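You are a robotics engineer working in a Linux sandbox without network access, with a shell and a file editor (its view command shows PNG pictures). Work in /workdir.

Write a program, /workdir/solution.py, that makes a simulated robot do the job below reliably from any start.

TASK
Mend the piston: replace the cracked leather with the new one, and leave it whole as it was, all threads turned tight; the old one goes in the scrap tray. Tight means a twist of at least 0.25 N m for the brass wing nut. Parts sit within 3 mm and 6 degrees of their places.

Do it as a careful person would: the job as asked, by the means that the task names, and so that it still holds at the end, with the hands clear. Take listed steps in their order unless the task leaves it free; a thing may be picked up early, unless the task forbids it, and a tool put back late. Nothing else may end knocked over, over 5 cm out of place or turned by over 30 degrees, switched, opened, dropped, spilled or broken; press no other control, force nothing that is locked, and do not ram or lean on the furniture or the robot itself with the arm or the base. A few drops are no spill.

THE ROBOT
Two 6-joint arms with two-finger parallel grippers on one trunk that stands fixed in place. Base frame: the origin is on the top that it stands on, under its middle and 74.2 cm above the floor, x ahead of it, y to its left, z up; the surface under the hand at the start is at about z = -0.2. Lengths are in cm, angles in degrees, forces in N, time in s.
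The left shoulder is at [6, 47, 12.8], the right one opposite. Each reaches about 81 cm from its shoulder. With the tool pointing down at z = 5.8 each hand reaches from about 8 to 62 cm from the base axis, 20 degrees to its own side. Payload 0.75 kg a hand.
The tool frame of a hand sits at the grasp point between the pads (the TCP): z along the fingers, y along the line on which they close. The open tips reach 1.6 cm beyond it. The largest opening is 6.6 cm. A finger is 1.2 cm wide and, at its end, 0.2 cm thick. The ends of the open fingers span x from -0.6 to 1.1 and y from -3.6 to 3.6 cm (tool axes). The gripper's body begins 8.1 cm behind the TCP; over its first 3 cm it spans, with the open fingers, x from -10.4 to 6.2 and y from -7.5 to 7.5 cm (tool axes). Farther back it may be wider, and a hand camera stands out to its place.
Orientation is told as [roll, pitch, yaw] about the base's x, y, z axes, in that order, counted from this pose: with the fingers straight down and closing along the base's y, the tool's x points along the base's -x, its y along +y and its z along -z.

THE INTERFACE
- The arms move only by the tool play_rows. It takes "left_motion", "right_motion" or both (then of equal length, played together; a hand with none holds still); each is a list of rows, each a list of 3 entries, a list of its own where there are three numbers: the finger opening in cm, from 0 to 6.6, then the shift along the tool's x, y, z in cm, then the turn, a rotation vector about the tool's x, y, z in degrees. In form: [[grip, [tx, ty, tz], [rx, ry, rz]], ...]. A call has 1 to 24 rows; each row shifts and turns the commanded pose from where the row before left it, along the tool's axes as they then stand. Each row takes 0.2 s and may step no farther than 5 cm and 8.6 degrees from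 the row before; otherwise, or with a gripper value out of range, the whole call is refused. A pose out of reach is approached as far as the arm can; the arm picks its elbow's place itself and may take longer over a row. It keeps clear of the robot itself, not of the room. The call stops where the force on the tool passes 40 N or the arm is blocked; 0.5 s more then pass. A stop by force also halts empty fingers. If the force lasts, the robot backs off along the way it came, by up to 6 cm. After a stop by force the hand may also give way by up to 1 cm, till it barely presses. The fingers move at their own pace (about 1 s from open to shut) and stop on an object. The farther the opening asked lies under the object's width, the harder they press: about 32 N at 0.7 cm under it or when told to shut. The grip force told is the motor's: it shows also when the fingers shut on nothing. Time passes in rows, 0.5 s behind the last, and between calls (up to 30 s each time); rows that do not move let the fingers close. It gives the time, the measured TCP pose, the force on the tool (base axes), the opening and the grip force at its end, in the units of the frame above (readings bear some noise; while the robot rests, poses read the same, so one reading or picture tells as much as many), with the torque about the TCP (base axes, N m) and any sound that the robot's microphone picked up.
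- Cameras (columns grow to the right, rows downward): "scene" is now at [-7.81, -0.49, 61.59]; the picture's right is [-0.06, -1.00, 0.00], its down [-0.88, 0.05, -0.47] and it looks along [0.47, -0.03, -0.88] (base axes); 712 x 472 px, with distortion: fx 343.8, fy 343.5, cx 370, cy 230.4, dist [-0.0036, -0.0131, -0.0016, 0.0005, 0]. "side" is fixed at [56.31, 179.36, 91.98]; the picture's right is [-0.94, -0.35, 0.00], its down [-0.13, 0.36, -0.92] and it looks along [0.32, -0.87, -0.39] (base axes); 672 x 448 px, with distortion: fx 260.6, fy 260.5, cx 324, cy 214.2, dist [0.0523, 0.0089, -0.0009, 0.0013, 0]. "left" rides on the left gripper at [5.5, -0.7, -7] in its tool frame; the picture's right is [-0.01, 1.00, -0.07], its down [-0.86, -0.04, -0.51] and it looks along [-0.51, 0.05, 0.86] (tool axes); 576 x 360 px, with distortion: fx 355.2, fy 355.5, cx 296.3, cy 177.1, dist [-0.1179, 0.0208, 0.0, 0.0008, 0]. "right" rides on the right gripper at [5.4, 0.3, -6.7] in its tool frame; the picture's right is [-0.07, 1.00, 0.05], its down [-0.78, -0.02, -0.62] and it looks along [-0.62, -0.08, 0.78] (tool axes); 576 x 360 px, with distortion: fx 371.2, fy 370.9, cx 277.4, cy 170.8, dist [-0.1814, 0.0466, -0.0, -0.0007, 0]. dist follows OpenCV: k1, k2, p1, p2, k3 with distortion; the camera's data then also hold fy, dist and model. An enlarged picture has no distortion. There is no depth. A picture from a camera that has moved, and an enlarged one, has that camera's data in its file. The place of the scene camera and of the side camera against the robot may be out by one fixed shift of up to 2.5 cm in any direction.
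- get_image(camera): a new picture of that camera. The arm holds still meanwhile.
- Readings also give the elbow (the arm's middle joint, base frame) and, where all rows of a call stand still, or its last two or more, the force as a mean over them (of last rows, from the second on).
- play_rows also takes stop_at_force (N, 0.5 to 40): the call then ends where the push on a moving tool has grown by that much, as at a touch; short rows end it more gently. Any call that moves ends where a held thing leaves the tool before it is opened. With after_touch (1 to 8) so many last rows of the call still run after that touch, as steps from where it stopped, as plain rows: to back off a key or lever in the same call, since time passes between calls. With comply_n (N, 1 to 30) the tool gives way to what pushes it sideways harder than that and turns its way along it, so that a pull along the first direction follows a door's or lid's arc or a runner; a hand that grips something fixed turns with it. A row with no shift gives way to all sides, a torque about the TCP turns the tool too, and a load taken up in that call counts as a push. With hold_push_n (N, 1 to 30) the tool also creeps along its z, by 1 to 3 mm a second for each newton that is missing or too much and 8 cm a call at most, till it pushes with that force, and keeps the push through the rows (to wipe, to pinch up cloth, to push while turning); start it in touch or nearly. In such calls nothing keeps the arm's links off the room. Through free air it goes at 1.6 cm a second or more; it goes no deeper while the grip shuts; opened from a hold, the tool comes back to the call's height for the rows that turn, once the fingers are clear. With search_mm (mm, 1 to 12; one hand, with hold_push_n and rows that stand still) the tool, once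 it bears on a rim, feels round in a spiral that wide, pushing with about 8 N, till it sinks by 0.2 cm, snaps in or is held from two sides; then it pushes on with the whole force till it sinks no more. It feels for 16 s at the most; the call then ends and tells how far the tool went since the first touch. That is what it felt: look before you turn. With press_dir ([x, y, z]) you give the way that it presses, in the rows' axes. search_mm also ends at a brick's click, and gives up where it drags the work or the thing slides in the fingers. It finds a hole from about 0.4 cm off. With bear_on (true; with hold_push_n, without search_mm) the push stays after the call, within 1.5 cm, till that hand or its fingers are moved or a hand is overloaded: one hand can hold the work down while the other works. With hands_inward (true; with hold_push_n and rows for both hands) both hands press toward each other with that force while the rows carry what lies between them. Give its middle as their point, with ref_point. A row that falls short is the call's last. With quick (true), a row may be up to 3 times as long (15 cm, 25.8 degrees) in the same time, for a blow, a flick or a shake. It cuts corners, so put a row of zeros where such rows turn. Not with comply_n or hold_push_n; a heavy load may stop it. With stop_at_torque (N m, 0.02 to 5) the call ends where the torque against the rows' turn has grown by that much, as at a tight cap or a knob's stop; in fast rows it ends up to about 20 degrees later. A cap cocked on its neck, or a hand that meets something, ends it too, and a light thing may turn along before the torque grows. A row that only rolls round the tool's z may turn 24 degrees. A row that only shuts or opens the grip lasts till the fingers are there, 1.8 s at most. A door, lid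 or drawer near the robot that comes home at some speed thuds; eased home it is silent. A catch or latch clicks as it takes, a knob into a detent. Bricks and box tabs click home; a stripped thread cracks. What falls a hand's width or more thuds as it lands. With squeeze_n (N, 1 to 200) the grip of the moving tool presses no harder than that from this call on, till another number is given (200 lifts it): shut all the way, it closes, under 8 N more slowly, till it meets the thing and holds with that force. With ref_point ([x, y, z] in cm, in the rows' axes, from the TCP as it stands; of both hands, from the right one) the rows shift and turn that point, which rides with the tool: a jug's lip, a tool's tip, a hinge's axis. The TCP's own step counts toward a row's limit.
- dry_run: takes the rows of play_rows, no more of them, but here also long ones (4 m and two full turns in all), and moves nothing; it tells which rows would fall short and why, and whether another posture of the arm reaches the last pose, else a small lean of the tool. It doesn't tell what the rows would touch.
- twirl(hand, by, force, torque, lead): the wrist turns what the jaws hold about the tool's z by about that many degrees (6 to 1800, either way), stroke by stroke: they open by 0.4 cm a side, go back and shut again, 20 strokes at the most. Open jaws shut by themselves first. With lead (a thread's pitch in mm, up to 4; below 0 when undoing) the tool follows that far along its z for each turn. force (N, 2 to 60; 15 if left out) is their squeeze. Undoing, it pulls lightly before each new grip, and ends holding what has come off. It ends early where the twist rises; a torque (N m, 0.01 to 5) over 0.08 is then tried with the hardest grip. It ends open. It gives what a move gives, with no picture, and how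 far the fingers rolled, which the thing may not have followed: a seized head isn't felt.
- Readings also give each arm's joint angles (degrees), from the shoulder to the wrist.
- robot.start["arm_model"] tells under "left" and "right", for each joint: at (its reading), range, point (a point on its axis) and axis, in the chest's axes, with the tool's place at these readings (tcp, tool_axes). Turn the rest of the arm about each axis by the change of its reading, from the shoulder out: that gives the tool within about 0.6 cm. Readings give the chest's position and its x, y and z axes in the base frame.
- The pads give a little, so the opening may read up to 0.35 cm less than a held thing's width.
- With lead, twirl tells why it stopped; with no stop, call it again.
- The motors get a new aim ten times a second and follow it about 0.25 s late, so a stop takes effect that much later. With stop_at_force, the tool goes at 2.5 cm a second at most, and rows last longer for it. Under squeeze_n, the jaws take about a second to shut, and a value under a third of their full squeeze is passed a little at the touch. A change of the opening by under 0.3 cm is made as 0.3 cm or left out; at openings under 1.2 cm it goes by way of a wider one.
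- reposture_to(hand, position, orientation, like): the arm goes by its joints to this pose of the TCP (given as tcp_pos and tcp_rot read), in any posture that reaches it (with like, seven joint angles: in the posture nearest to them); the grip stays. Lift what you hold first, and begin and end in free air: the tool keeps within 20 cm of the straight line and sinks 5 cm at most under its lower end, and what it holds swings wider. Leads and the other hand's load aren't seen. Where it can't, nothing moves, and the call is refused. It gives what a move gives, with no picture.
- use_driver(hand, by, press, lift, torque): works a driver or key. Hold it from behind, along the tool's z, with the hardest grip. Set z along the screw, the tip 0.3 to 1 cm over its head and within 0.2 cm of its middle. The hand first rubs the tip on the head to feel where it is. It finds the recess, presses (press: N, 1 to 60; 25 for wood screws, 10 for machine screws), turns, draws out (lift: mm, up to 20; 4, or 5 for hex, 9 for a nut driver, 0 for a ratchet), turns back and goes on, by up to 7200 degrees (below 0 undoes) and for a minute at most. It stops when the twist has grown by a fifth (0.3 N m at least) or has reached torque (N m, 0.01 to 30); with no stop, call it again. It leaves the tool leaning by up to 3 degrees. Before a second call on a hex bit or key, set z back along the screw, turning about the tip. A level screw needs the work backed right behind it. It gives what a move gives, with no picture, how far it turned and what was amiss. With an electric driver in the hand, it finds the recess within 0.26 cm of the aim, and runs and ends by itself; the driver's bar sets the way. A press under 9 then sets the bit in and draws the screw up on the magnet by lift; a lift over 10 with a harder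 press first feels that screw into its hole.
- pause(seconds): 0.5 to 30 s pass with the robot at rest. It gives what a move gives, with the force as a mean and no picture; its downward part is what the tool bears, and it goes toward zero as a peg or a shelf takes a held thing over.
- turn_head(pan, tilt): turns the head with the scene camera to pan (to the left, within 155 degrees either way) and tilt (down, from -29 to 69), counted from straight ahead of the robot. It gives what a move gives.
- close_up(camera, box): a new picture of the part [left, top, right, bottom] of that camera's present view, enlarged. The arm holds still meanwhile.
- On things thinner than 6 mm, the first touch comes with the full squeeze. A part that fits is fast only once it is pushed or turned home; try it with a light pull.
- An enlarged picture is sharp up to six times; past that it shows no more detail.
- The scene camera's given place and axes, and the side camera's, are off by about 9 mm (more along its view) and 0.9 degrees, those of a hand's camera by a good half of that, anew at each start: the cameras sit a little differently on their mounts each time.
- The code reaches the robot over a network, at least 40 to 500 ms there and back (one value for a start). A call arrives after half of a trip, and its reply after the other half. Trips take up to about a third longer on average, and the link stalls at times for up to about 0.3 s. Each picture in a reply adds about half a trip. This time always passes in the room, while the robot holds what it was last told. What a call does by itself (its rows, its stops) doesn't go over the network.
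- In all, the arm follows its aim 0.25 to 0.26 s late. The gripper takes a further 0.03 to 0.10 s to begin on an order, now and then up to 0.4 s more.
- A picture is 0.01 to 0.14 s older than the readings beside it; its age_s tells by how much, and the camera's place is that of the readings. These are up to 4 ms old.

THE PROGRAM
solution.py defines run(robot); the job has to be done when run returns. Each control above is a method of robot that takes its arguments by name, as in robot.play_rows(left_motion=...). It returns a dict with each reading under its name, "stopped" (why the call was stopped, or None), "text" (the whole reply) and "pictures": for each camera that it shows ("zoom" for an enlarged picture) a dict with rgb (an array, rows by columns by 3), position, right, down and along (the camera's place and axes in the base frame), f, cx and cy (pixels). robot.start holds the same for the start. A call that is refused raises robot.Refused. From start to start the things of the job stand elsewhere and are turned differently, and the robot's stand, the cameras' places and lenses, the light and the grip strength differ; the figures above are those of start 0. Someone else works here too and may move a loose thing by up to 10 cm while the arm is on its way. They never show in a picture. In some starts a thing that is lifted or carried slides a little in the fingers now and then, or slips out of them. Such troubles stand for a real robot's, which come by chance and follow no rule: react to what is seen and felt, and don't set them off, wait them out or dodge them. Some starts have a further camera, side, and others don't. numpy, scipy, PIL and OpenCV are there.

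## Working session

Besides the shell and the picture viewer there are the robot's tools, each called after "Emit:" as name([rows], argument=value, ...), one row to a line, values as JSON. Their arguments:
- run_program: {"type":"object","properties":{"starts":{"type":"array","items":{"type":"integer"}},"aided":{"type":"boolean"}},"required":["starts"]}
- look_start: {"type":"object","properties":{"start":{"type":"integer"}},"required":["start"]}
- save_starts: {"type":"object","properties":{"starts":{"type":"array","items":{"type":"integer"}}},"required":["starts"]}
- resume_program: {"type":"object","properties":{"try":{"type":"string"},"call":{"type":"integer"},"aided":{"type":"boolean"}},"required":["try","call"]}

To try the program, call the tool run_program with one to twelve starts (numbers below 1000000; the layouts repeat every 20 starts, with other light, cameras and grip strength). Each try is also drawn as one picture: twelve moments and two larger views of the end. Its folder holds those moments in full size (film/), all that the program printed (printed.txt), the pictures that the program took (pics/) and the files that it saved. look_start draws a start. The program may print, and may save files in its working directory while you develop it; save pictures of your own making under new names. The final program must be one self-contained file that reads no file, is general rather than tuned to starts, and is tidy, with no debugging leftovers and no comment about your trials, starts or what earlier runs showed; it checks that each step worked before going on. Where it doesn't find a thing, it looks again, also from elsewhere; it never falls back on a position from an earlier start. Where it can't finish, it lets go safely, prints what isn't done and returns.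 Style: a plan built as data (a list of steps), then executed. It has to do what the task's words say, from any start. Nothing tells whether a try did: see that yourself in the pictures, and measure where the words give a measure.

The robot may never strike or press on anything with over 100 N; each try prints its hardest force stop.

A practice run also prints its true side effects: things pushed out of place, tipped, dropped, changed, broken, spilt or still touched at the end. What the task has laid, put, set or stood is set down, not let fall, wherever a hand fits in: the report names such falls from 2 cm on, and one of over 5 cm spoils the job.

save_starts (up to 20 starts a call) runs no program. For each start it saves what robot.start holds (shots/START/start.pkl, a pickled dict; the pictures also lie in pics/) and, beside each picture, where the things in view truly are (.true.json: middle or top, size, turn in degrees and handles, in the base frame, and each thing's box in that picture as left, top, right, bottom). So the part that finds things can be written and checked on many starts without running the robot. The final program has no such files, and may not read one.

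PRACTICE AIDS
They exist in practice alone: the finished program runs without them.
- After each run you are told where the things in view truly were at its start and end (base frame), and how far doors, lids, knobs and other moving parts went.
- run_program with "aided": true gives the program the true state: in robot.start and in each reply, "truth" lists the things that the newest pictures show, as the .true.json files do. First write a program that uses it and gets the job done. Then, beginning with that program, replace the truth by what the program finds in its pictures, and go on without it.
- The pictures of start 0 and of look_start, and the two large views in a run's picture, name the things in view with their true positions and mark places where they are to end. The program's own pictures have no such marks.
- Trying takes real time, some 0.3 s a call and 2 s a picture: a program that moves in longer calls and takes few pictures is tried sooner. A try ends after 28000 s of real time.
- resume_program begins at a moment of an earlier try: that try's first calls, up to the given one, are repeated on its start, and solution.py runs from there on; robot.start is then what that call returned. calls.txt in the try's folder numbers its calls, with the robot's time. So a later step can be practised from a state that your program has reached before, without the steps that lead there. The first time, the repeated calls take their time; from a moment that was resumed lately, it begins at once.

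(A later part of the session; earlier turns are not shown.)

```bash
cd /workdir && ls && wc -l src/*.py && cat build.py && cat src/i_job.py
```

```text
build.py
dev
pics
runs
shots
solution.py
src
start0
tmp
  221 src/a_geometry.py
  201 src/b_vision.py
  118 src/c_shapes.py
  233 src/d_arm.py
   77 src/e_bench.py
  174 src/f_hands.py
  263 src/g_eyes.py
  142 src/h_nut.py
  259 src/i_job.py
 1688 total
import sys,glob,re
# usage: build.py final | dev [extra files...]
s=''.join(open(f).read() for f in sorted(glob.glob('/workdir/src/*.py')))
if sys.argv[1]=='final':
    s=''.join(l for l in s.splitlines(True) if not l.rstrip().endswith('#dev')).rstrip()+'\n'
else:
    s+=''.join(open(f).read() for f in sys.argv[2:])+open('/workdir/dev/hooks.py').read()
compile(s,'solution.py','exec')
open('/workdir/solution.py','w').write(s);print(len(s.splitlines()),'lines')
# ---------------------------------------------------------------- the job

# Where, one after another, a part is tried on the rod's tip.
ASIDE = np.vstack([np.zeros((2, 3)), 0.12 * heading([0.0, 180, 90, 270]), 0.2 * heading([45.0, 225, 135, 315])])


class Job:
    """The steps of the repair. Each begins from wherever its part is, so it can be tried again."""

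    def __init__(self, robot):
        self.robot = robot
        self.bench = Bench()
        self.hands = Hands(robot, self.bench)
        self.eyes = Eyes(robot, self.bench, self.hands)
        self.turner = NutTurner(robot, self.bench, self.hands, self.eyes)

    # Taking.

    def take(self, part, *stations):
        """Takes the part, with a grasp that also serves at the stations."""
        if part is NUT and part in self.bench.stack:
            self.turner.unscrew()
        elif part in self.bench.stack:
            self.take_off_rod(part, *stations)
        elif part in self.bench.lying:
            self.pick_up(part, *stations)
        elif part is not self.hands.held:
            raise Trouble(f"the {part.name} is nowhere in sight")

    def take_off_rod(self, part, *stations):
        bench, hands = self.bench, self.hands
        low, high = bench.over_rod(part)
        axes = hands.choose_grasp(part, (low, high), *stations)
        hands.travel(tips_at(high, axes))
        view = hands.arm.look()
        rod = self.eyes.see_rod(view)
        if not self.eyes.see_on_rod(view, rod, part):
            bench.stack.remove(part)
            raise Trouble(f"the {part.name} is not seen on its seat")
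        hands.reach_for(part, rod @ bench.level(part.seat), axes)
        bench.stack.remove(part)
        short = hands.arm.feel_to(shifted(hands.arm.tool, norm(high - low) * rod[:3, 2]), 0.5, 25)
        hands.state("lifted", rod)  #dev
        hands.check_grip()
        if short > 0.8:
            raise Trouble(f"the {part.name} sticks on the rod")

    def pick_up(self, part, *stations):
        bench, hands = self.bench, self.hands
        for _ in range(3):
            place = bench.lying[part]
            low, high = bench.over_place(part, place[:3, 3])
            flats = bearing(place[:3, 0]) + np.array([-FLAT, FLAT, 180 - FLAT, 180 + FLAT])
            axes = hands.choose_grasp(part, (low, high), *stations, azimuths=flats if part is NUT else None)
            hands.travel(tips_at(high, axes))
            if self.eyes.see_lying(part) < 1:
                break
        hands.reach_for(part, bench.lying[part], axes)
        del bench.lying[part]
        hands.arm.follow(hands.arm.line(shifted(hands.arm.tool, high - low)))
        hands.check_grip()

    # Putting.

    def free_spot(self, part):
        """A bare place on the table, with room round it, for the held part."""
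        bench, hands = self.bench, self.hands
        obstacles, choices = bench.obstacles(), []
        for point in lattice(np.arange(5.0, 45, 1.5), np.arange(-33.0, 34, 1.5), [bench.table]):
            away = norm((point - hands.arm.shoulder)[:2]) - 20 * np.sin(np.radians(hands.lean))
            if 21 < away < 46 and norm(point - bench.tray_floor) > 8:
                room = clearance(point[None] + 0.5 * UP, obstacles) - part.radius
                from_rod = norm((point - bench.piston[:3, 3])[:2])
                crowding = max(6 - room, 0) ** 2 + 0.3 * max(14 - min(from_rod, norm(point)), 0) ** 2
                choices.append((crowding + 0.1 * from_rod + 0.1 * max(25 - away, 0) ** 2, point))
        return min(((cost + hands.best_azimuth(hands.arm, hands.lean, part, *bench.over_place(part, point))[0], point)
                    for cost, point in sorted(choices, key=first)[:25]), key=first)[1]

    def set_down(self, part, point):
        bench, hands, arm = self.bench, self.hands, self.hands.arm
        _, azimuth = hands.best_azimuth(arm, hands.lean, part, *bench.over_place(part, point))
        hands.travel(hands.carrying(pose(point + 4 * UP), azimuth))
        self.eyes.see_hold(arm.look())
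        short = arm.feel_to(hands.carrying(pose(point - 0.35 * UP), azimuth), 0.5, 12)
        hands.state(f"down {short:.2f}")  #dev
        hands.check_grip()
        if short > 1.0:
            raise Trouble(f"something is in the way of the {part.name}")
        place = arm.tool @ hands.hold
        hands.release(arm.width + 1.2)
        bench.lying[part] = pose(place[:3, 3], rot_z(bearing(place[:3, 0])))
        arm.follow(arm.line(shifted(arm.tool, 4 * UP)))
        arm.opening = OPEN
        self.eyes.see_lying(part)

    def thread_on(self, part, azimuth, depths):
        """Lowers the held part by these depths onto the rod's tip; where the tip misses its
        hole, it tries again a little to the side. Gives the piston's pose."""
        bench, hands, arm = self.bench, self.hands, self.hands.arm
        hands.travel(hands.carrying(bench.piston @ bench.level(ROD_TOP + 0.8), azimuth))
        for aside in ASIDE @ rot_z(azimuth).T:
            view = arm.look()
            self.eyes.see_hold(view)
            rod = self.eyes.see_rod(view)
            on_tip = shifted(hands.carrying(rod @ bench.level(ROD_TOP), azimuth), aside)
            arm.settle(shifted(on_tip, 0.55 * UP), across=0.07, upright=0.25)
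            for depth in depths:
                short = arm.feel_to(shifted(on_tip, -depth * UP), 0.2, 25)
                hands.state(f"enter {depth} {short:.2f} {((inverse(rod) @ arm.tool @ hands.hold)[:3, 3] @ rot_z(azimuth - bearing(rod[:3, 0])))[:2]}", rod)  #dev
                if short > 0.4:
                    break
            else:
                return rod
            arm.follow(arm.line(shifted(on_tip, 0.8 * UP)))
        raise Trouble(f"the {part.name} does not go onto the rod")

    # The steps.

    def clear_view(self):
        for self.hands.arm in self.hands.arms:
            self.hands.arm.look()
            self.hands.arm.reset_aim()
            self.hands.park()

    def find_piston(self):
        self.hands.park()
        self.eyes.find_piston()
        self.eyes.calibrate()
        self.hands.park()
        self.eyes.align_head()

    def find_spare(self):
        self.eyes.review()
        if NEW_LEATHER not in self.bench.lying:
            raise Trouble("the new leather is nowhere in sight")

    def lay_aside(self, part):
        if part not in self.bench.lying:
            self.take(part)
            self.set_down(part, self.free_spot(part))

    def scrap(self, part):
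        if not self.in_tray(part):
            self.take(part, self.bench.over_place(part, self.bench.tray_floor))
            self.set_down(part, self.bench.tray_floor)
            if not self.in_tray(part):
                raise Trouble(f"the {part.name} is not in the tray")

    def in_tray(self, part):
        if part in self.bench.lying:
            self.hands.park()
            self.eyes.find_tray(self.eyes.overview())
            self.eyes.find(part)
        return part in self.bench.lying and norm(self.bench.lying[part][:3, 3] - self.bench.tray_floor) < 5

    def mount(self, part):
        bench, hands = self.bench, self.hands
        if part in bench.stack:
            return
        self.take(part, bench.over_rod(part))
        as_it_was = bearing(bench.piston[:3, 0]) + bearing(hands.hold[1]) - 90
        _, azimuth = hands.best_azimuth(hands.arm, hands.lean, part, *bench.over_rod(part),
                                        as_it_was + np.arange(0, 360, part.period) if part.period else None)
        rod = self.thread_on(part, azimuth, (0.6, 1.2))
        seated, clear = (hands.carrying(rod @ bench.level(height), azimuth) for height in (part.seat - 0.3, ROD_TOP + 1))
        short = hands.arm.feel_to(seated, 0.5)
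        hands.state(f"seated {short:.2f}", rod)  #dev
        if short > 0.8:
            raise Trouble(f"the {part.name} sticks on the rod")
        hands.release()
        hands.arm.follow(hands.arm.line(clear))
        view = hands.arm.look()
        bench.stack.append(part)
        if not self.eyes.see_on_rod(view, self.eyes.see_rod(view), part):
            bench.stack.remove(part)
            raise Trouble(f"the {part.name} is not seen on its seat")

    def fasten(self, nut):
        if nut not in self.bench.stack:
            self.take(nut, self.bench.over_rod(nut))
            azimuth = bearing(self.bench.piston[:3, 3] - self.hands.arm.shoulder) + 90 * (self.hands.lean < 4)
            self.turner.catch_thread(self.thread_on(nut, azimuth, [0.6]))
        self.turner.screw_down()

    def withdraw(self):
        self.hands.park()

    # When a step fails.

    def back_off(self):
        """Brings the hand up into free air, with its part if that is loose and still well held."""
        bench, hands, arm = self.bench, self.hands, self.hands.arm
        part, tips = hands.held, apply(arm.tool, PAD)
        at_rod = norm((tips - bench.piston[:3, 3])[:2]) < 5
        if part is None or part in bench.stack or not hands.gripping():
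            hands.release(max(arm.width + 1.2, arm.opening))
            if part and not at_rod:
                bench.lying[part] = pose([*tips[:2], bench.table])
        top = bench.over_rod(FOLLOWER)[1][2] if at_rod else bench.table + 4
        if tips[2] < top - 0.3:
            arm.feel_to(shifted(arm.tool, (top - tips[2]) * UP), 0.5, 25)
        if hands.held is None:
            arm.grip(OPEN)

    def attempt(self, step):
        """Does the step, taking stock and trying again where it fails; tells whether it is done."""
        for count in range(ATTEMPTS):
            try:
                if count and "tray" in self.bench.standing:
                    self.back_off()
                    self.eyes.review()
                step.action(self, *step.parts)
                return True
            except (Trouble, self.robot.Refused) as trouble:
                trace("TROUBLE", trouble)  #dev
                print(f"{step.title}: {trouble}")
        return False

    def give_up(self):
        """Lets go safely and withdraws, as far as that is possible."""
        with suppress(Trouble, self.robot.Refused):
            if self.hands.held:
                self.back_off()
            if self.hands.held:
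                self.set_down(self.hands.held, self.free_spot(self.hands.held))
        with suppress(Trouble, self.robot.Refused):
            self.hands.park()


@dataclass(frozen=True)
class Step:
    title: str
    action: object
    parts: tuple = ()


ATTEMPTS = 5
PLAN = [
    Step("clear the view", Job.clear_view),
    Step("find and measure the piston", Job.find_piston),
    Step("find the tray and the new leather", Job.find_spare),
    *(Step(f"take off the {part.name}", Job.lay_aside, (part,)) for part in (NUT, SPACER, GUARD, VALVE, FOLLOWER)),
    Step("put the cracked leather in the tray", Job.scrap, (OLD_LEATHER,)),
    *(Step(f"put on the {part.name}", Job.mount, (part,)) for part in (NEW_LEATHER, FOLLOWER, VALVE, GUARD, SPACER)),
    Step("screw the wing nut on tight", Job.fasten, (NUT,)),
    Step("check that the cracked leather is still in the tray", Job.scrap, (OLD_LEATHER,)),
    Step("take the hands away", Job.withdraw),
]


def run(robot):
    job = Job(robot)
    for index, step in enumerate(PLAN):
        if step_hook(job, step.action, step.parts): continue  #dev
        if not job.attempt(step):
            job.give_up()
            print("Not done: " + "; ".join(left.title for left in PLAN[index:]))
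            return
    print("The piston is mended.")
```

```bash
cd /workdir && cat src/a_geometry.py src/b_vision.py src/c_shapes.py
```

```text
from contextlib import suppress
from dataclasses import dataclass
from functools import cache
from itertools import product
from operator import itemgetter

import cv2
import numpy as np
from scipy import ndimage
from scipy.optimize import least_squares
from scipy.spatial.transform import Rotation

# ---------------------------------------------------------------- poses
# Lengths are in cm, angles in degrees; a pose is a 4 x 4 matrix.

UP = np.array([0.0, 0.0, 1.0])
TOOL_DOWN = np.diag([-1.0, 1.0, -1.0])
norm = np.linalg.norm
first = itemgetter(0)


def unit(v):
    return v / np.maximum(norm(v, axis=-1, keepdims=True), 1e-12)


def rot(vector):
    return cv2.Rodrigues(np.radians(np.asarray(vector, float)))[0]


def rot_z(angle):
    return rot([0, 0, angle])


def rotvec(matrix):
    return Rotation.from_matrix(matrix).as_rotvec(degrees=True)


def pose(position=(0, 0, 0), axes=np.eye(3)):
    result = np.eye(4)
    result[:3, :3], result[:3, 3] = axes, position
    return result


def inverse(frame):
    return np.linalg.inv(frame)


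def apply(frame, points):
    return np.asarray(points, float) @ frame[:3, :3].T + frame[:3, 3]


def scaled(frame, size):
    return frame @ np.diag([size, size, size, 1.0])


def rigid(frame):
    """The pose without its stretch."""
    return pose(frame[:3, 3], Rotation.from_matrix(unit(frame[:3, :3].T).T).as_matrix())


def on_axis(frame):
    """The pose reduced to its height and its turn about z."""
    return pose(frame[2, 3] * UP, rot_z(bearing(frame[:3, 0])))


def shifted(frame, shift):
    return pose(frame[:3, 3] + shift, frame[:3, :3])


def twisted(frame, twist):
    """The pose moved by a shift and a rotation vector along its own axes,
    and stretched along them by the three shares that may follow."""
    return frame @ pose(twist[:3], rot(twist[3:6]) * (1 + np.r_[twist[6:], 0, 0, 0][:3]))


def twist_between(start, end):
    step = inverse(start) @ end
    return np.r_[step[:3, 3], rotvec(step[:3, :3])]


def wrap(angle, period=360.0):
    return (angle + period / 2) % period - period / 2


def bearing(vector):
    return np.degrees(np.arctan2(vector[1], vector[0]))


def heading(angle):
    angle = np.radians(angle)
    return np.stack([np.cos(angle), np.sin(angle), np.zeros_like(angle)], -1)


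def angle_between(a, b):
    return np.degrees(np.arccos(np.clip(unit(a) @ unit(b), -1, 1)))


def swing(a, b):
    """The least rotation that takes direction a to direction b."""
    return rot(unit(np.cross(a, b)) * angle_between(a, b))


# ---------------------------------------------------------------- solids
# A solid gives points on the edges that a camera may see, with their
# directions, and tells which points it hides from a camera.

class Lathe:
    """A solid of revolution, given by its closed outline of (radius, height)."""

    def __init__(self, *outline, spacing=0.2):
        self.outline = np.array(outline, float)
        self.steps = np.roll(self.outline, -1, 0) - self.outline
        points, tangents = [], []
        for radius, height in self.outline:
            if radius > 0:
                count = max(20, int(2 * np.pi * round(radius, 1) / spacing))
                angles = np.arange(count) * 360 / count
                points.append(radius * heading(angles) + height * UP)
                tangents.append(heading(angles + 90))
        self.rims = np.vstack(points), np.vstack(tangents)
        self.flanks = np.array([
            [*(corner + step * share), step[0] / step[1]]
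            for corner, step in zip(self.outline, self.steps) if abs(step[1]) > 0.25
            for share in np.linspace(0.2, 0.8, max(2, int(abs(round(step[1], 1)) / spacing)))])

    def edges(self, eye):
        radius, height, slope = self.flanks.T
        cosine = (radius + slope * (eye[2] - height)) / max(norm(eye[:2]), 1e-6)
        seen = abs(cosine) < 0.98
        points, tangents = [self.rims[0]], [self.rims[1]]
        for side in (1, -1):
            out = heading(bearing(eye) + side * np.degrees(np.arccos(cosine[seen])))
            points.append(out * radius[seen, None] + height[seen, None] * UP)
            tangents.append(unit(out * slope[seen, None] + UP))
        return np.vstack(points), np.vstack(tangents)

    def hides(self, points, eye):
        ray = unit(eye - points)
        climb = np.where(abs(ray[:, 2:]) < 1e-5, 1e-5, ray[:, 2:])
        start = (self.outline[:, 1] - points[:, 2:]) / climb
        rate = self.steps[:, 1] / climb
        pp = (points[:, :2] ** 2).sum(1)[:, None]
        pr = (points[:, :2] * ray[:, :2]).sum(1)[:, None]
        rr = (ray[:, :2] ** 2).sum(1)[:, None]
        radius, growth = self.outline[:, 0], self.steps[:, 0]
        a = rr * rate ** 2 - growth ** 2 + 1e-12
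        b = pr * rate + rr * start * rate - radius * growth
        square = b * b - a * (pp + 2 * pr * start + rr * start ** 2 - radius ** 2)
        hidden = np.zeros(len(points), bool)
        for sign in (1, -1):
            share = (-b + sign * np.sqrt(np.maximum(square, 0))) / a
            hidden |= ((square > 0) & (share > 0) & (share < 1)
                       & (start + share * rate > 0.04)).any(1)
        return hidden


class Prism:
    """A convex solid between two polygons with matching corners."""

    def __init__(self, front, back, spacing=0.35):
        front, back = np.array(front, float), np.array(back, float)
        after = np.roll(np.arange(len(front)), -1)
        points, tangents = [], []
        for a, b in zip(np.vstack([front, back, front]),
                        np.vstack([front[after], back[after], back])):
            count = max(1, int(round(norm(b - a), 1) / spacing))
            points.append(a + np.outer((np.arange(count) + 1) / (count + 1), b - a))
            tangents.append(np.tile(unit(b - a), (count, 1)))
        self.rims = np.vstack(points), np.vstack(tangents)
        self.corners = np.vstack([front, back])
        anchors = np.vstack([front, front[:1], back[:1]])
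        normals = unit(np.vstack([np.cross(front[after] - front, back - front)] + [
            np.cross(face[1] - face[0], face[2] - face[0]) for face in (front, back)]))
        outward = np.sign(((anchors - self.corners.mean(0)) * normals).sum(1))
        self.normals = normals * outward[:, None]
        self.offsets = (anchors * self.normals).sum(1)

    def edges(self, eye):
        return self.rims

    def distance(self, points):
        """No more than the distance of the nearest of the points; below zero inside."""
        return (points @ self.normals.T - self.offsets).max(1).min()

    def hides(self, points, eye):
        towards = unit(eye - points) @ self.normals.T + 1e-9
        reach = (self.offsets - 0.005 - points @ self.normals.T) / towards
        enter = np.where(towards < 0, reach, 0).max(1)
        return np.where(towards > 0, reach, np.inf).min(1) > np.maximum(enter, 0)


def block(x, y, z):
    """A box, given by its three ranges."""
    floor = [(x[0], y[0]), (x[1], y[0]), (x[1], y[1]), (x[0], y[1])]
    return Prism(*([(*corner, height) for corner in floor] for height in z))


@cache
def drum(radius, bottom, top, slant=0):
    """A many-sided prism round a cylinder, whose top may be shifted along x."""
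    corners = 1.02 * radius * heading(np.arange(0, 360, 22.5))
    return Prism(corners + [0, 0, bottom], corners + [slant, 0, top], spacing=9)


def visible_edges(bodies, screens=()):
    """The edge points of bodies, each (solids, pose in the camera), that neither they
    nor the screens hide: points and directions in each body's frame, and its index."""
    everything = [(solids, inverse(frame)) for solids, frame in (*bodies, *screens)]
    found = [(*solid.edges(everything[index][1][:3, 3]), index)
             for index, (solids, _) in enumerate(bodies) for solid in solids]
    points = np.vstack([f[0] for f in found])
    tangents = np.vstack([f[1] for f in found])
    owner = np.concatenate([np.full(len(f[0]), f[2]) for f in found])
    in_camera = np.vstack([apply(bodies[f[2]][1], f[0]) for f in found])
    seen = np.flatnonzero(in_camera[:, 2] > 0.7 * norm(in_camera[:, :2], axis=1) + 0.5)
    for solids, back in everything:
        for solid in solids:
            seen = seen[~solid.hides(apply(back, in_camera[seen]), back[:3, 3])]
    return points[seen], tangents[seen], owner[seen]


# ---------------------------------------------------------------- pictures

class View:
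    """A picture with its camera's data."""

    def __init__(self, picture, correction=np.eye(4)):
        self.rgb = np.ascontiguousarray(picture["rgb"], np.uint8)
        self.height, self.width = self.rgb.shape[:2]
        axes = np.array([picture[name] for name in ("right", "down", "along")], float).T
        self.told = pose(picture["position"], Rotation.from_matrix(axes).as_matrix())
        self.frame = correction @ self.told
        self.focal = np.array([picture["f"], picture.get("fy") or picture["f"]], float)
        self.centre = np.array([picture["cx"], picture["cy"]], float) - 0.5
        self.dist = np.zeros(5) if picture.get("dist") is None else np.array(picture["dist"], float)
        self.tone = cv2.GaussianBlur(np.log(self.rgb.astype(np.float32) + 25), (0, 0), 0.8)
        self.covered = np.zeros((self.height, self.width), np.uint8)

    def project(self, points):
        """Pixels of points given in the camera's frame."""
        flat = points[..., :2] / np.maximum(points[..., 2:], 0.1)
        k1, k2, p1, p2, k3 = self.dist
        x, y = flat[..., :1], flat[..., 1:]
        rr = np.minimum(x * x + y * y, 2.0)
        skew = np.concatenate([2 * p1 * x * y + p2 * (rr + 2 * x * x),
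                               2 * p2 * x * y + p1 * (rr + 2 * y * y)], -1)
        return self.centre + self.focal * (flat * (1 + rr * (k1 + rr * (k2 + rr * k3))) + skew)

    def rays(self, pixels):
        """Directions, in the camera's frame, in which the pixels look."""
        pixels = np.asarray(pixels, float)
        rays = np.concatenate([(pixels - self.centre) / self.focal,
                               np.ones_like(pixels[..., :1])], -1)
        for _ in range(12):
            rays[..., :2] += (pixels - self.project(rays)) / self.focal
        return unit(rays)

    def pixels(self, points):
        """Pixels of points given in the base frame."""
        return self.project(apply(inverse(self.frame), points))

    def cover(self, bodies):
        """Marks what lies behind these convex bodies as out of sight."""
        for solids, frame in moved(inverse(self.frame), bodies):
            for solid in solids:
                points = apply(frame, np.vstack([solid.corners, solid.rims[0]]))
                if points[:, 2].max() > 0.5:
                    hull = cv2.convexHull(self.project(points[points[:, 2] > 0.5]).round().astype(np.int32))
                    cv2.fillConvexPoly(self.covered, hull, 1)
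                    cv2.polylines(self.covered, [hull], True, 1, 6)

    def shows(self, pixels, border=3):
        x, y = np.round(np.moveaxis(pixels, -1, 0)).astype(int)
        inside = (x >= border) & (y >= border) & (x < self.width - border) & (y < self.height - border)
        return inside & (self.covered[y.clip(0, self.height - 1), x.clip(0, self.width - 1)] == 0)

    def sample(self, image, pixels):
        return cv2.remap(image, pixels.astype(np.float32), None, cv2.INTER_LINEAR,
                         borderMode=cv2.BORDER_REPLICATE)

    def outline(self, bodies, screens=()):
        """Visible edge points of the bodies, their owners, pixels and normals in the picture."""
        points, tangents, owner = visible_edges(bodies, screens)
        pixels = self.project(placed(bodies, points, owner))
        along = self.project(placed(bodies, points + 0.01 * tangents, owner)) - pixels
        keep = self.shows(pixels)
        return points[keep], owner[keep], pixels[keep], unit(along[keep, ::-1] * [1, -1])

    def edge_strength(self, pixels, normals, reach):
        """How clearly (0 to 1) an edge crosses each normal, at offsets along it."""
        offsets = np.arange(-reach - 1, reach + 1.1, 0.5)
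        line = pixels[:, None] + offsets[:, None] * normals[:, None]
        aside = normals[:, None, ::-1] * [1.2, -1.2]
        left, middle, right = (self.sample(self.tone, line + k * aside) for k in (-1, 0, 1))
        mean = (left + middle + right) / 3
        across = norm(mean[:, 2:] - mean[:, :-2], axis=2)
        askew = norm(right - left, axis=2)[:, 2:-2] / 2.4
        before, here, after = across[:, :-2], across[:, 1:-1], across[:, 2:]
        peak = (here >= before) & (here > after)
        where = offsets[2:-2] + peak * 0.25 * (after - before) / np.maximum(2 * here - before - after, 1e-6)
        return where, peak * here ** 2 / (here ** 2 + 0.06 ** 2 + 6 * askew ** 2)

    def support(self, bodies, screens=(), slack=1.0):
        """For each body, how well (0 to 1) the picture shows its edges, and how many are in sight."""
        _, owner, pixels, normals = self.outline(bodies, screens)
        counts = np.bincount(owner, minlength=len(bodies))
        if not len(owner):
            return np.zeros(len(bodies)), counts
        where, strength = self.edge_strength(pixels, normals, np.ceil(3 * slack))
        found = (strength * np.exp(-0.5 * (where / slack) ** 2)).max(1)
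        return np.bincount(owner, found, len(bodies)) / np.maximum(counts, 8), counts


def placed(bodies, points, owner):
    frames = np.array([frame for _, frame in bodies])[owner]
    return np.einsum("nij,nj->ni", frames[:, :3, :3], points) + frames[:, :3, 3]


def fit_edges(views, arrange, spread, start=None, slacks=(3, 2.5, 2, 1.5, 1.2, 1, 0.8, 0.8)):
    """Adjusts parameters till the bodies' edges lie on the edges in the pictures.

    arrange(parameters) gives (bodies, screens) for each view. The parameters are expected
    within about spread of zero. Gives them and their covariance."""
    spread = np.asarray(spread, float)
    values = np.zeros(len(spread)) if start is None else np.array(start, float)
    for slack in slacks:
        layout = arrange(values)
        nudged = [arrange(values + nudge) for nudge in np.diag(spread * 1e-3)]
        slopes, wheres, strengths = [], [], []
        for index, (view, (bodies, screens)) in enumerate(zip(views, layout)):
            points, owner, pixels, normals = view.outline(bodies, screens)
            if len(points):
                where, strength = view.edge_strength(pixels, normals, np.ceil(3 * slack + 1))
                wheres.append(where)
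                strengths.append(strength)
                slopes.append(np.stack([
                    ((view.project(placed(other[index][0], points, owner)) - pixels) * normals).sum(1)
                    for other in nudged], 1) * 1e3)
        if not slopes:
            return values, np.diag(spread ** 2)
        slope, where, strength = np.vstack(slopes), np.vstack(wheres), np.vstack(strengths)
        step = np.zeros(len(spread))
        for _ in range(6):
            match = strength ** 2 * np.exp(-0.5 * ((where - (slope @ step)[:, None]) / slack) ** 2)
            total = match.sum(1)
            aim = (match * where).sum(1) / (total + 1e-9)
            weight = total / (total + 0.1) / (1.5 * slack) ** 2
            normal = slope.T @ (slope * weight[:, None]) + np.eye(len(spread))
            step = np.linalg.solve(normal, slope.T @ (weight * aim) - values / spread)
        values = values + step * spread
    return values, np.linalg.inv(normal) * np.outer(spread, spread)


class EdgeSearch:
    """Slides an outline over a picture to find where it matches the edges."""
    BINS = 12

    def __init__(self, view, blur=3):
        self.view = view
        dx, dy = (cv2.Sobel(view.tone, cv2.CV_32F, *order) / 8 for order in ((1, 0), (0, 1)))
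        xx, xy, yy = (dx * dx).sum(2), (dx * dy).sum(2), (dy * dy).sum(2)
        self.maps = []
        for c, s, _ in heading(np.arange(self.BINS) * 180 / self.BINS):
            across = c * c * xx + 2 * c * s * xy + s * s * yy
            clear = (across / (across + 0.05 ** 2 + 10 * (xx + yy - across))).astype(np.float32)
            clear[view.covered > 0] = 0
            clear = cv2.dilate(clear, cv2.getStructuringElement(cv2.MORPH_ELLIPSE, (blur, blur)))
            self.maps.append(clear)
        clutter = np.mean(self.maps, 0)
        self.maps = [cv2.GaussianBlur(clear - 0.7 * clutter, (0, 0), blur / 4) for clear in self.maps]

    def scores(self, pixels, normals, reach):
        """The match for every shift of up to reach pixels, as rows by columns."""
        side = 2 * reach + 1
        total = np.zeros((side, side), np.float32)
        bins = np.round(bearing(normals.T) * self.BINS / 180).astype(int) % self.BINS
        for (x, y), index in zip(np.round(pixels).astype(int) - reach, bins):
            patch = self.maps[index][max(y, 0):max(y + side, 0), max(x, 0):max(x + side, 0)]
            top, left = max(-y, 0), max(-x, 0)
            total[top:top + patch.shape[0], left:left + patch.shape[1]] += patch
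        return total / max(len(pixels), 20)

    def best(self, bodies, reach, screens=()):
        """The best match within reach: its score and the camera's turn that brings it about."""
        points, tangents, owner = visible_edges(bodies, screens)
        if len(points) < 10:
            return 0.0, np.eye(4)
        points, tangents, owner = (a[::1 + len(a) // 400] for a in (points, tangents, owner))
        pixels = self.view.project(placed(bodies, points, owner))
        along = self.view.project(placed(bodies, points + 0.01 * tangents, owner)) - pixels
        scores = self.scores(pixels, along[:, ::-1] * [1, -1], reach)
        shift = np.array(np.unravel_index(scores.argmax(), scores.shape))[::-1] - reach
        middle = np.clip(pixels.mean(0), 0, [self.view.width, self.view.height])
        return scores.max(), pose(axes=swing(*self.view.rays([middle, middle + shift])))


def locate(view, model, guesses, spread, reach, screens=()):
    """Finds a thing, made of (solids, pose in its frame), near one of the guessed poses; it may
    lie up to reach pixels off in its own xy plane. Gives the picture's support and the pose."""
    to_camera = inverse(view.frame)
    screens = moved(to_camera, screens)
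    search, matches = EdgeSearch(view, 5), []
    for guess in guesses:
        guess = to_camera @ guess
        score, turn = search.best(moved(guess, model), reach, screens)
        ray, normal = apply(turn, guess[:3, 3]), guess[:3, 2]
        depth = np.clip((guess[:3, 3] @ normal) / (ray @ normal), 0.6, 1.6)
        matches.append((score, pose(ray * depth, guess[:3, :3])))
    fits = []
    for _, guess in sorted(matches, key=first)[-2:]:
        twist, _ = fit_edges([view], lambda t: [(moved(twisted(guess, t), model), screens)], spread)
        found = twisted(guess, twist)
        support, counts = view.support(moved(found, model), screens)
        fits.append((support @ counts / max(counts.sum(), 30), view.frame @ found))
    snap(view, moved(to_camera @ max(fits, key=first)[1], model), screens, max(fits, key=first)[0])  #dev
    return max(fits, key=first)


def moved(frame, bodies):
    return [(solids, frame @ own) for solids, own in bodies]


# ---------------------------------------------------------------- shapes
# The piston's shapes are nominal; their common size factor is measured.

BORE = 0.54
ROD_TOP = 15.6
BOTH_SIDES = (1, -1)


@dataclass(frozen=True, eq=False)
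class Part:
    """A part of the piston. Its frame sits in the middle of its underside, z up."""
    name: str
    solids: list
    seat: float         # height of its underside on the piston
    height: float
    radius: float
    grip_radius: float
    grip_height: float  # height of the fingertips over its underside
    period: int = 0     # the turn after which it looks the same; 0 if it is plain round

    @property
    def turns(self):
        """The turns about z that are worth trying in a search."""
        return range(0, self.period or 1, 12)


def ring(*outside):
    return [Lathe((BORE, 0), *outside, (BORE, outside[-1][1]))]


def wing(side):
    outline = [(0.8, 0), (2.3, 1.19), (2.54, 1.9), (2.09, 2.5), (1.42, 2.31), (0.8, 1.26)]
    return Prism(*([(side * x, y, z) for x, z in outline] for y in (-0.22, 0.22)), spacing=0.2)


def port(angle):
    corners = 0.28 * heading(np.arange(0.0, 360, 45)) + 1.355 * heading(angle)
    return Prism(corners + 2.2 * UP, corners + 2.4 * UP)


def stand():
    """The bolted foot with its clamp, and the rod with its flange."""
    hexagon = heading(np.arange(30.0, 360, 60))
    solids = [block((-5.1, 5.1), (-3.5, 3.5), (0, 0.58)),
              Lathe((0, 3.94), (0.8, 3.94), (0.8, 6.78), (2.5, 6.78), (2.5, 7.5), (0.5, 7.5),
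                    (0.5, ROD_TOP - 0.2), (0.4, ROD_TOP), (0, ROD_TOP))]
    for y in BOTH_SIDES:
        solids.append(block((-3.48, 3.48), (0.2 * y, 2.16 * y), (0.58, 3.94)))
        for x in BOTH_SIDES:
            solids.append(Prism(*(0.58 * hexagon + [4.28 * x, 2.645 * y, z]
                                  for z in (0.58, 0.95)), spacing=0.25))
            solids.append(Prism(*(0.66 * hexagon[:, [0, 2, 1]] + [2.24 * x, out * y, 2.32]
                                  for out in (2.16, 2.71)), spacing=0.25))
    return solids


STAND = stand()
CUP = ring((2.68, 0), (2.8, 1.6), (2.5, 1.6), (2.44, 0.42))
OLD_LEATHER = Part("cracked leather", CUP, 7.5, 1.6, 2.8, 2.79, 0.55)
NEW_LEATHER = Part("new leather", CUP, 7.5, 1.6, 2.8, 2.79, 0.55)
PORTS = [port(angle) for angle in np.arange(0.0, 360, 60)]
FOLLOWER = Part("brass follower", ring((2.2, 0), (2.2, 0.86), (1.88, 0.86), (1.88, 2.4)) + PORTS,
                7.9, 2.4, 2.2, 1.9, 1.7, period=60)
VALVE = Part("red rubber valve", ring((2.13, 0), (2.13, 0.43), (1.09, 0.43), (1.09, 1.3)),
             10.3, 1.3, 2.13, 1.09, 0.6)
GUARD = Part("steel valve guard", ring((1.1, 0), (1.1, 0.51), (2.09, 0.51), (2.09, 1.4)),
             11.6, 1.4, 2.09, 2.09, 0.65)
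SPACER = Part("white spacer", ring((1.14, 0), (1.14, 1.1)), 13.0, 1.1, 1.14, 1.14, 0.35)
NUT = Part("brass wing nut", ring((1.05, 0), (0.89, 1.34)) + [wing(side) for side in BOTH_SIDES],
           14.1, 2.5, 2.55, 0.97, 0.3, period=180)
PARTS = [OLD_LEATHER, NEW_LEATHER, FOLLOWER, VALVE, GUARD, SPACER, NUT]


def finger(side, back):
    """A finger of a shut hand in the tool's frame, from its tip to z = back."""
    sections = []
    for z in (1.6, back):
        x0, x1, y0, y1 = [-0.15, 0.845, 0, 0.152] + (1.6 - z) * np.array([-0.352, 0.199, 0.096, 0.444])
        sections.append([(x0, side * y0, z), (x1, side * y0, z), (x1, side * y1, z), (x0, side * y1, z)])
    solid = Prism(*sections, spacing=0.08)
    solid.rims = tuple(rim[solid.rims[0][:, 2] > back + 0.01] for rim in solid.rims)
    return solid


OPEN = 6.6
PAD = np.array([0.35, 0, 1.6])
FINGER_ENDS = [[finger(side, -1.5)] for side in BOTH_SIDES]
FINGERS = [[finger(side, -6), block((0, 3.1), (0.4 * side, 2.8 * side), (-6, -3.2))]
           for side in BOTH_SIDES]


def finger_bodies(pair, tool, width):
    return [(solids, tool @ pose([0, side * width / 2, 0])) for solids, side in zip(pair, BOTH_SIDES)]


def lattice(xs, ys, zs):
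    return np.array(list(product(xs, ys, zs)), float)


def grid(x, y, zs):
    """Points at most 1.5 cm apart over the ranges of x and y, at the heights zs."""
    return lattice(*(np.linspace(a, b, 2 + int(abs(b - a) / 1.5)) for a, b in (x, y)), zs)


GRIPPER_BODY = np.vstack([grid((-3.5, 3), (-7.5, 7.5), (-8.1, -13)),
                          grid((-10.4, -5), (-2.3, 2.3), (-9, -13)),
                          grid((4.5, 7), (-1.8, 1.8), (-6.3, -10)),
                          lattice((-4, 4), (-4, 4), (-17, -23))])


def hand_points(width):
    """Points on the outside of a hand, in the tool's frame."""
    sections = [((-0.2, 0.9), 0.2, 1.6), ((-0.7, 1.2), 0.9, 0), ((-1.3, 1.5), 1.6, -1.5),
                ((-2, 3.1), 2.8, -3.8), ((-3, 3.1), 2.8, -6)]
    one_finger = np.vstack([grid(x, (width / 2, width / 2 + thick), [z]) for x, thick, z in sections])
    return np.vstack([GRIPPER_BODY, one_finger, one_finger * [1, -1, 1]])
```

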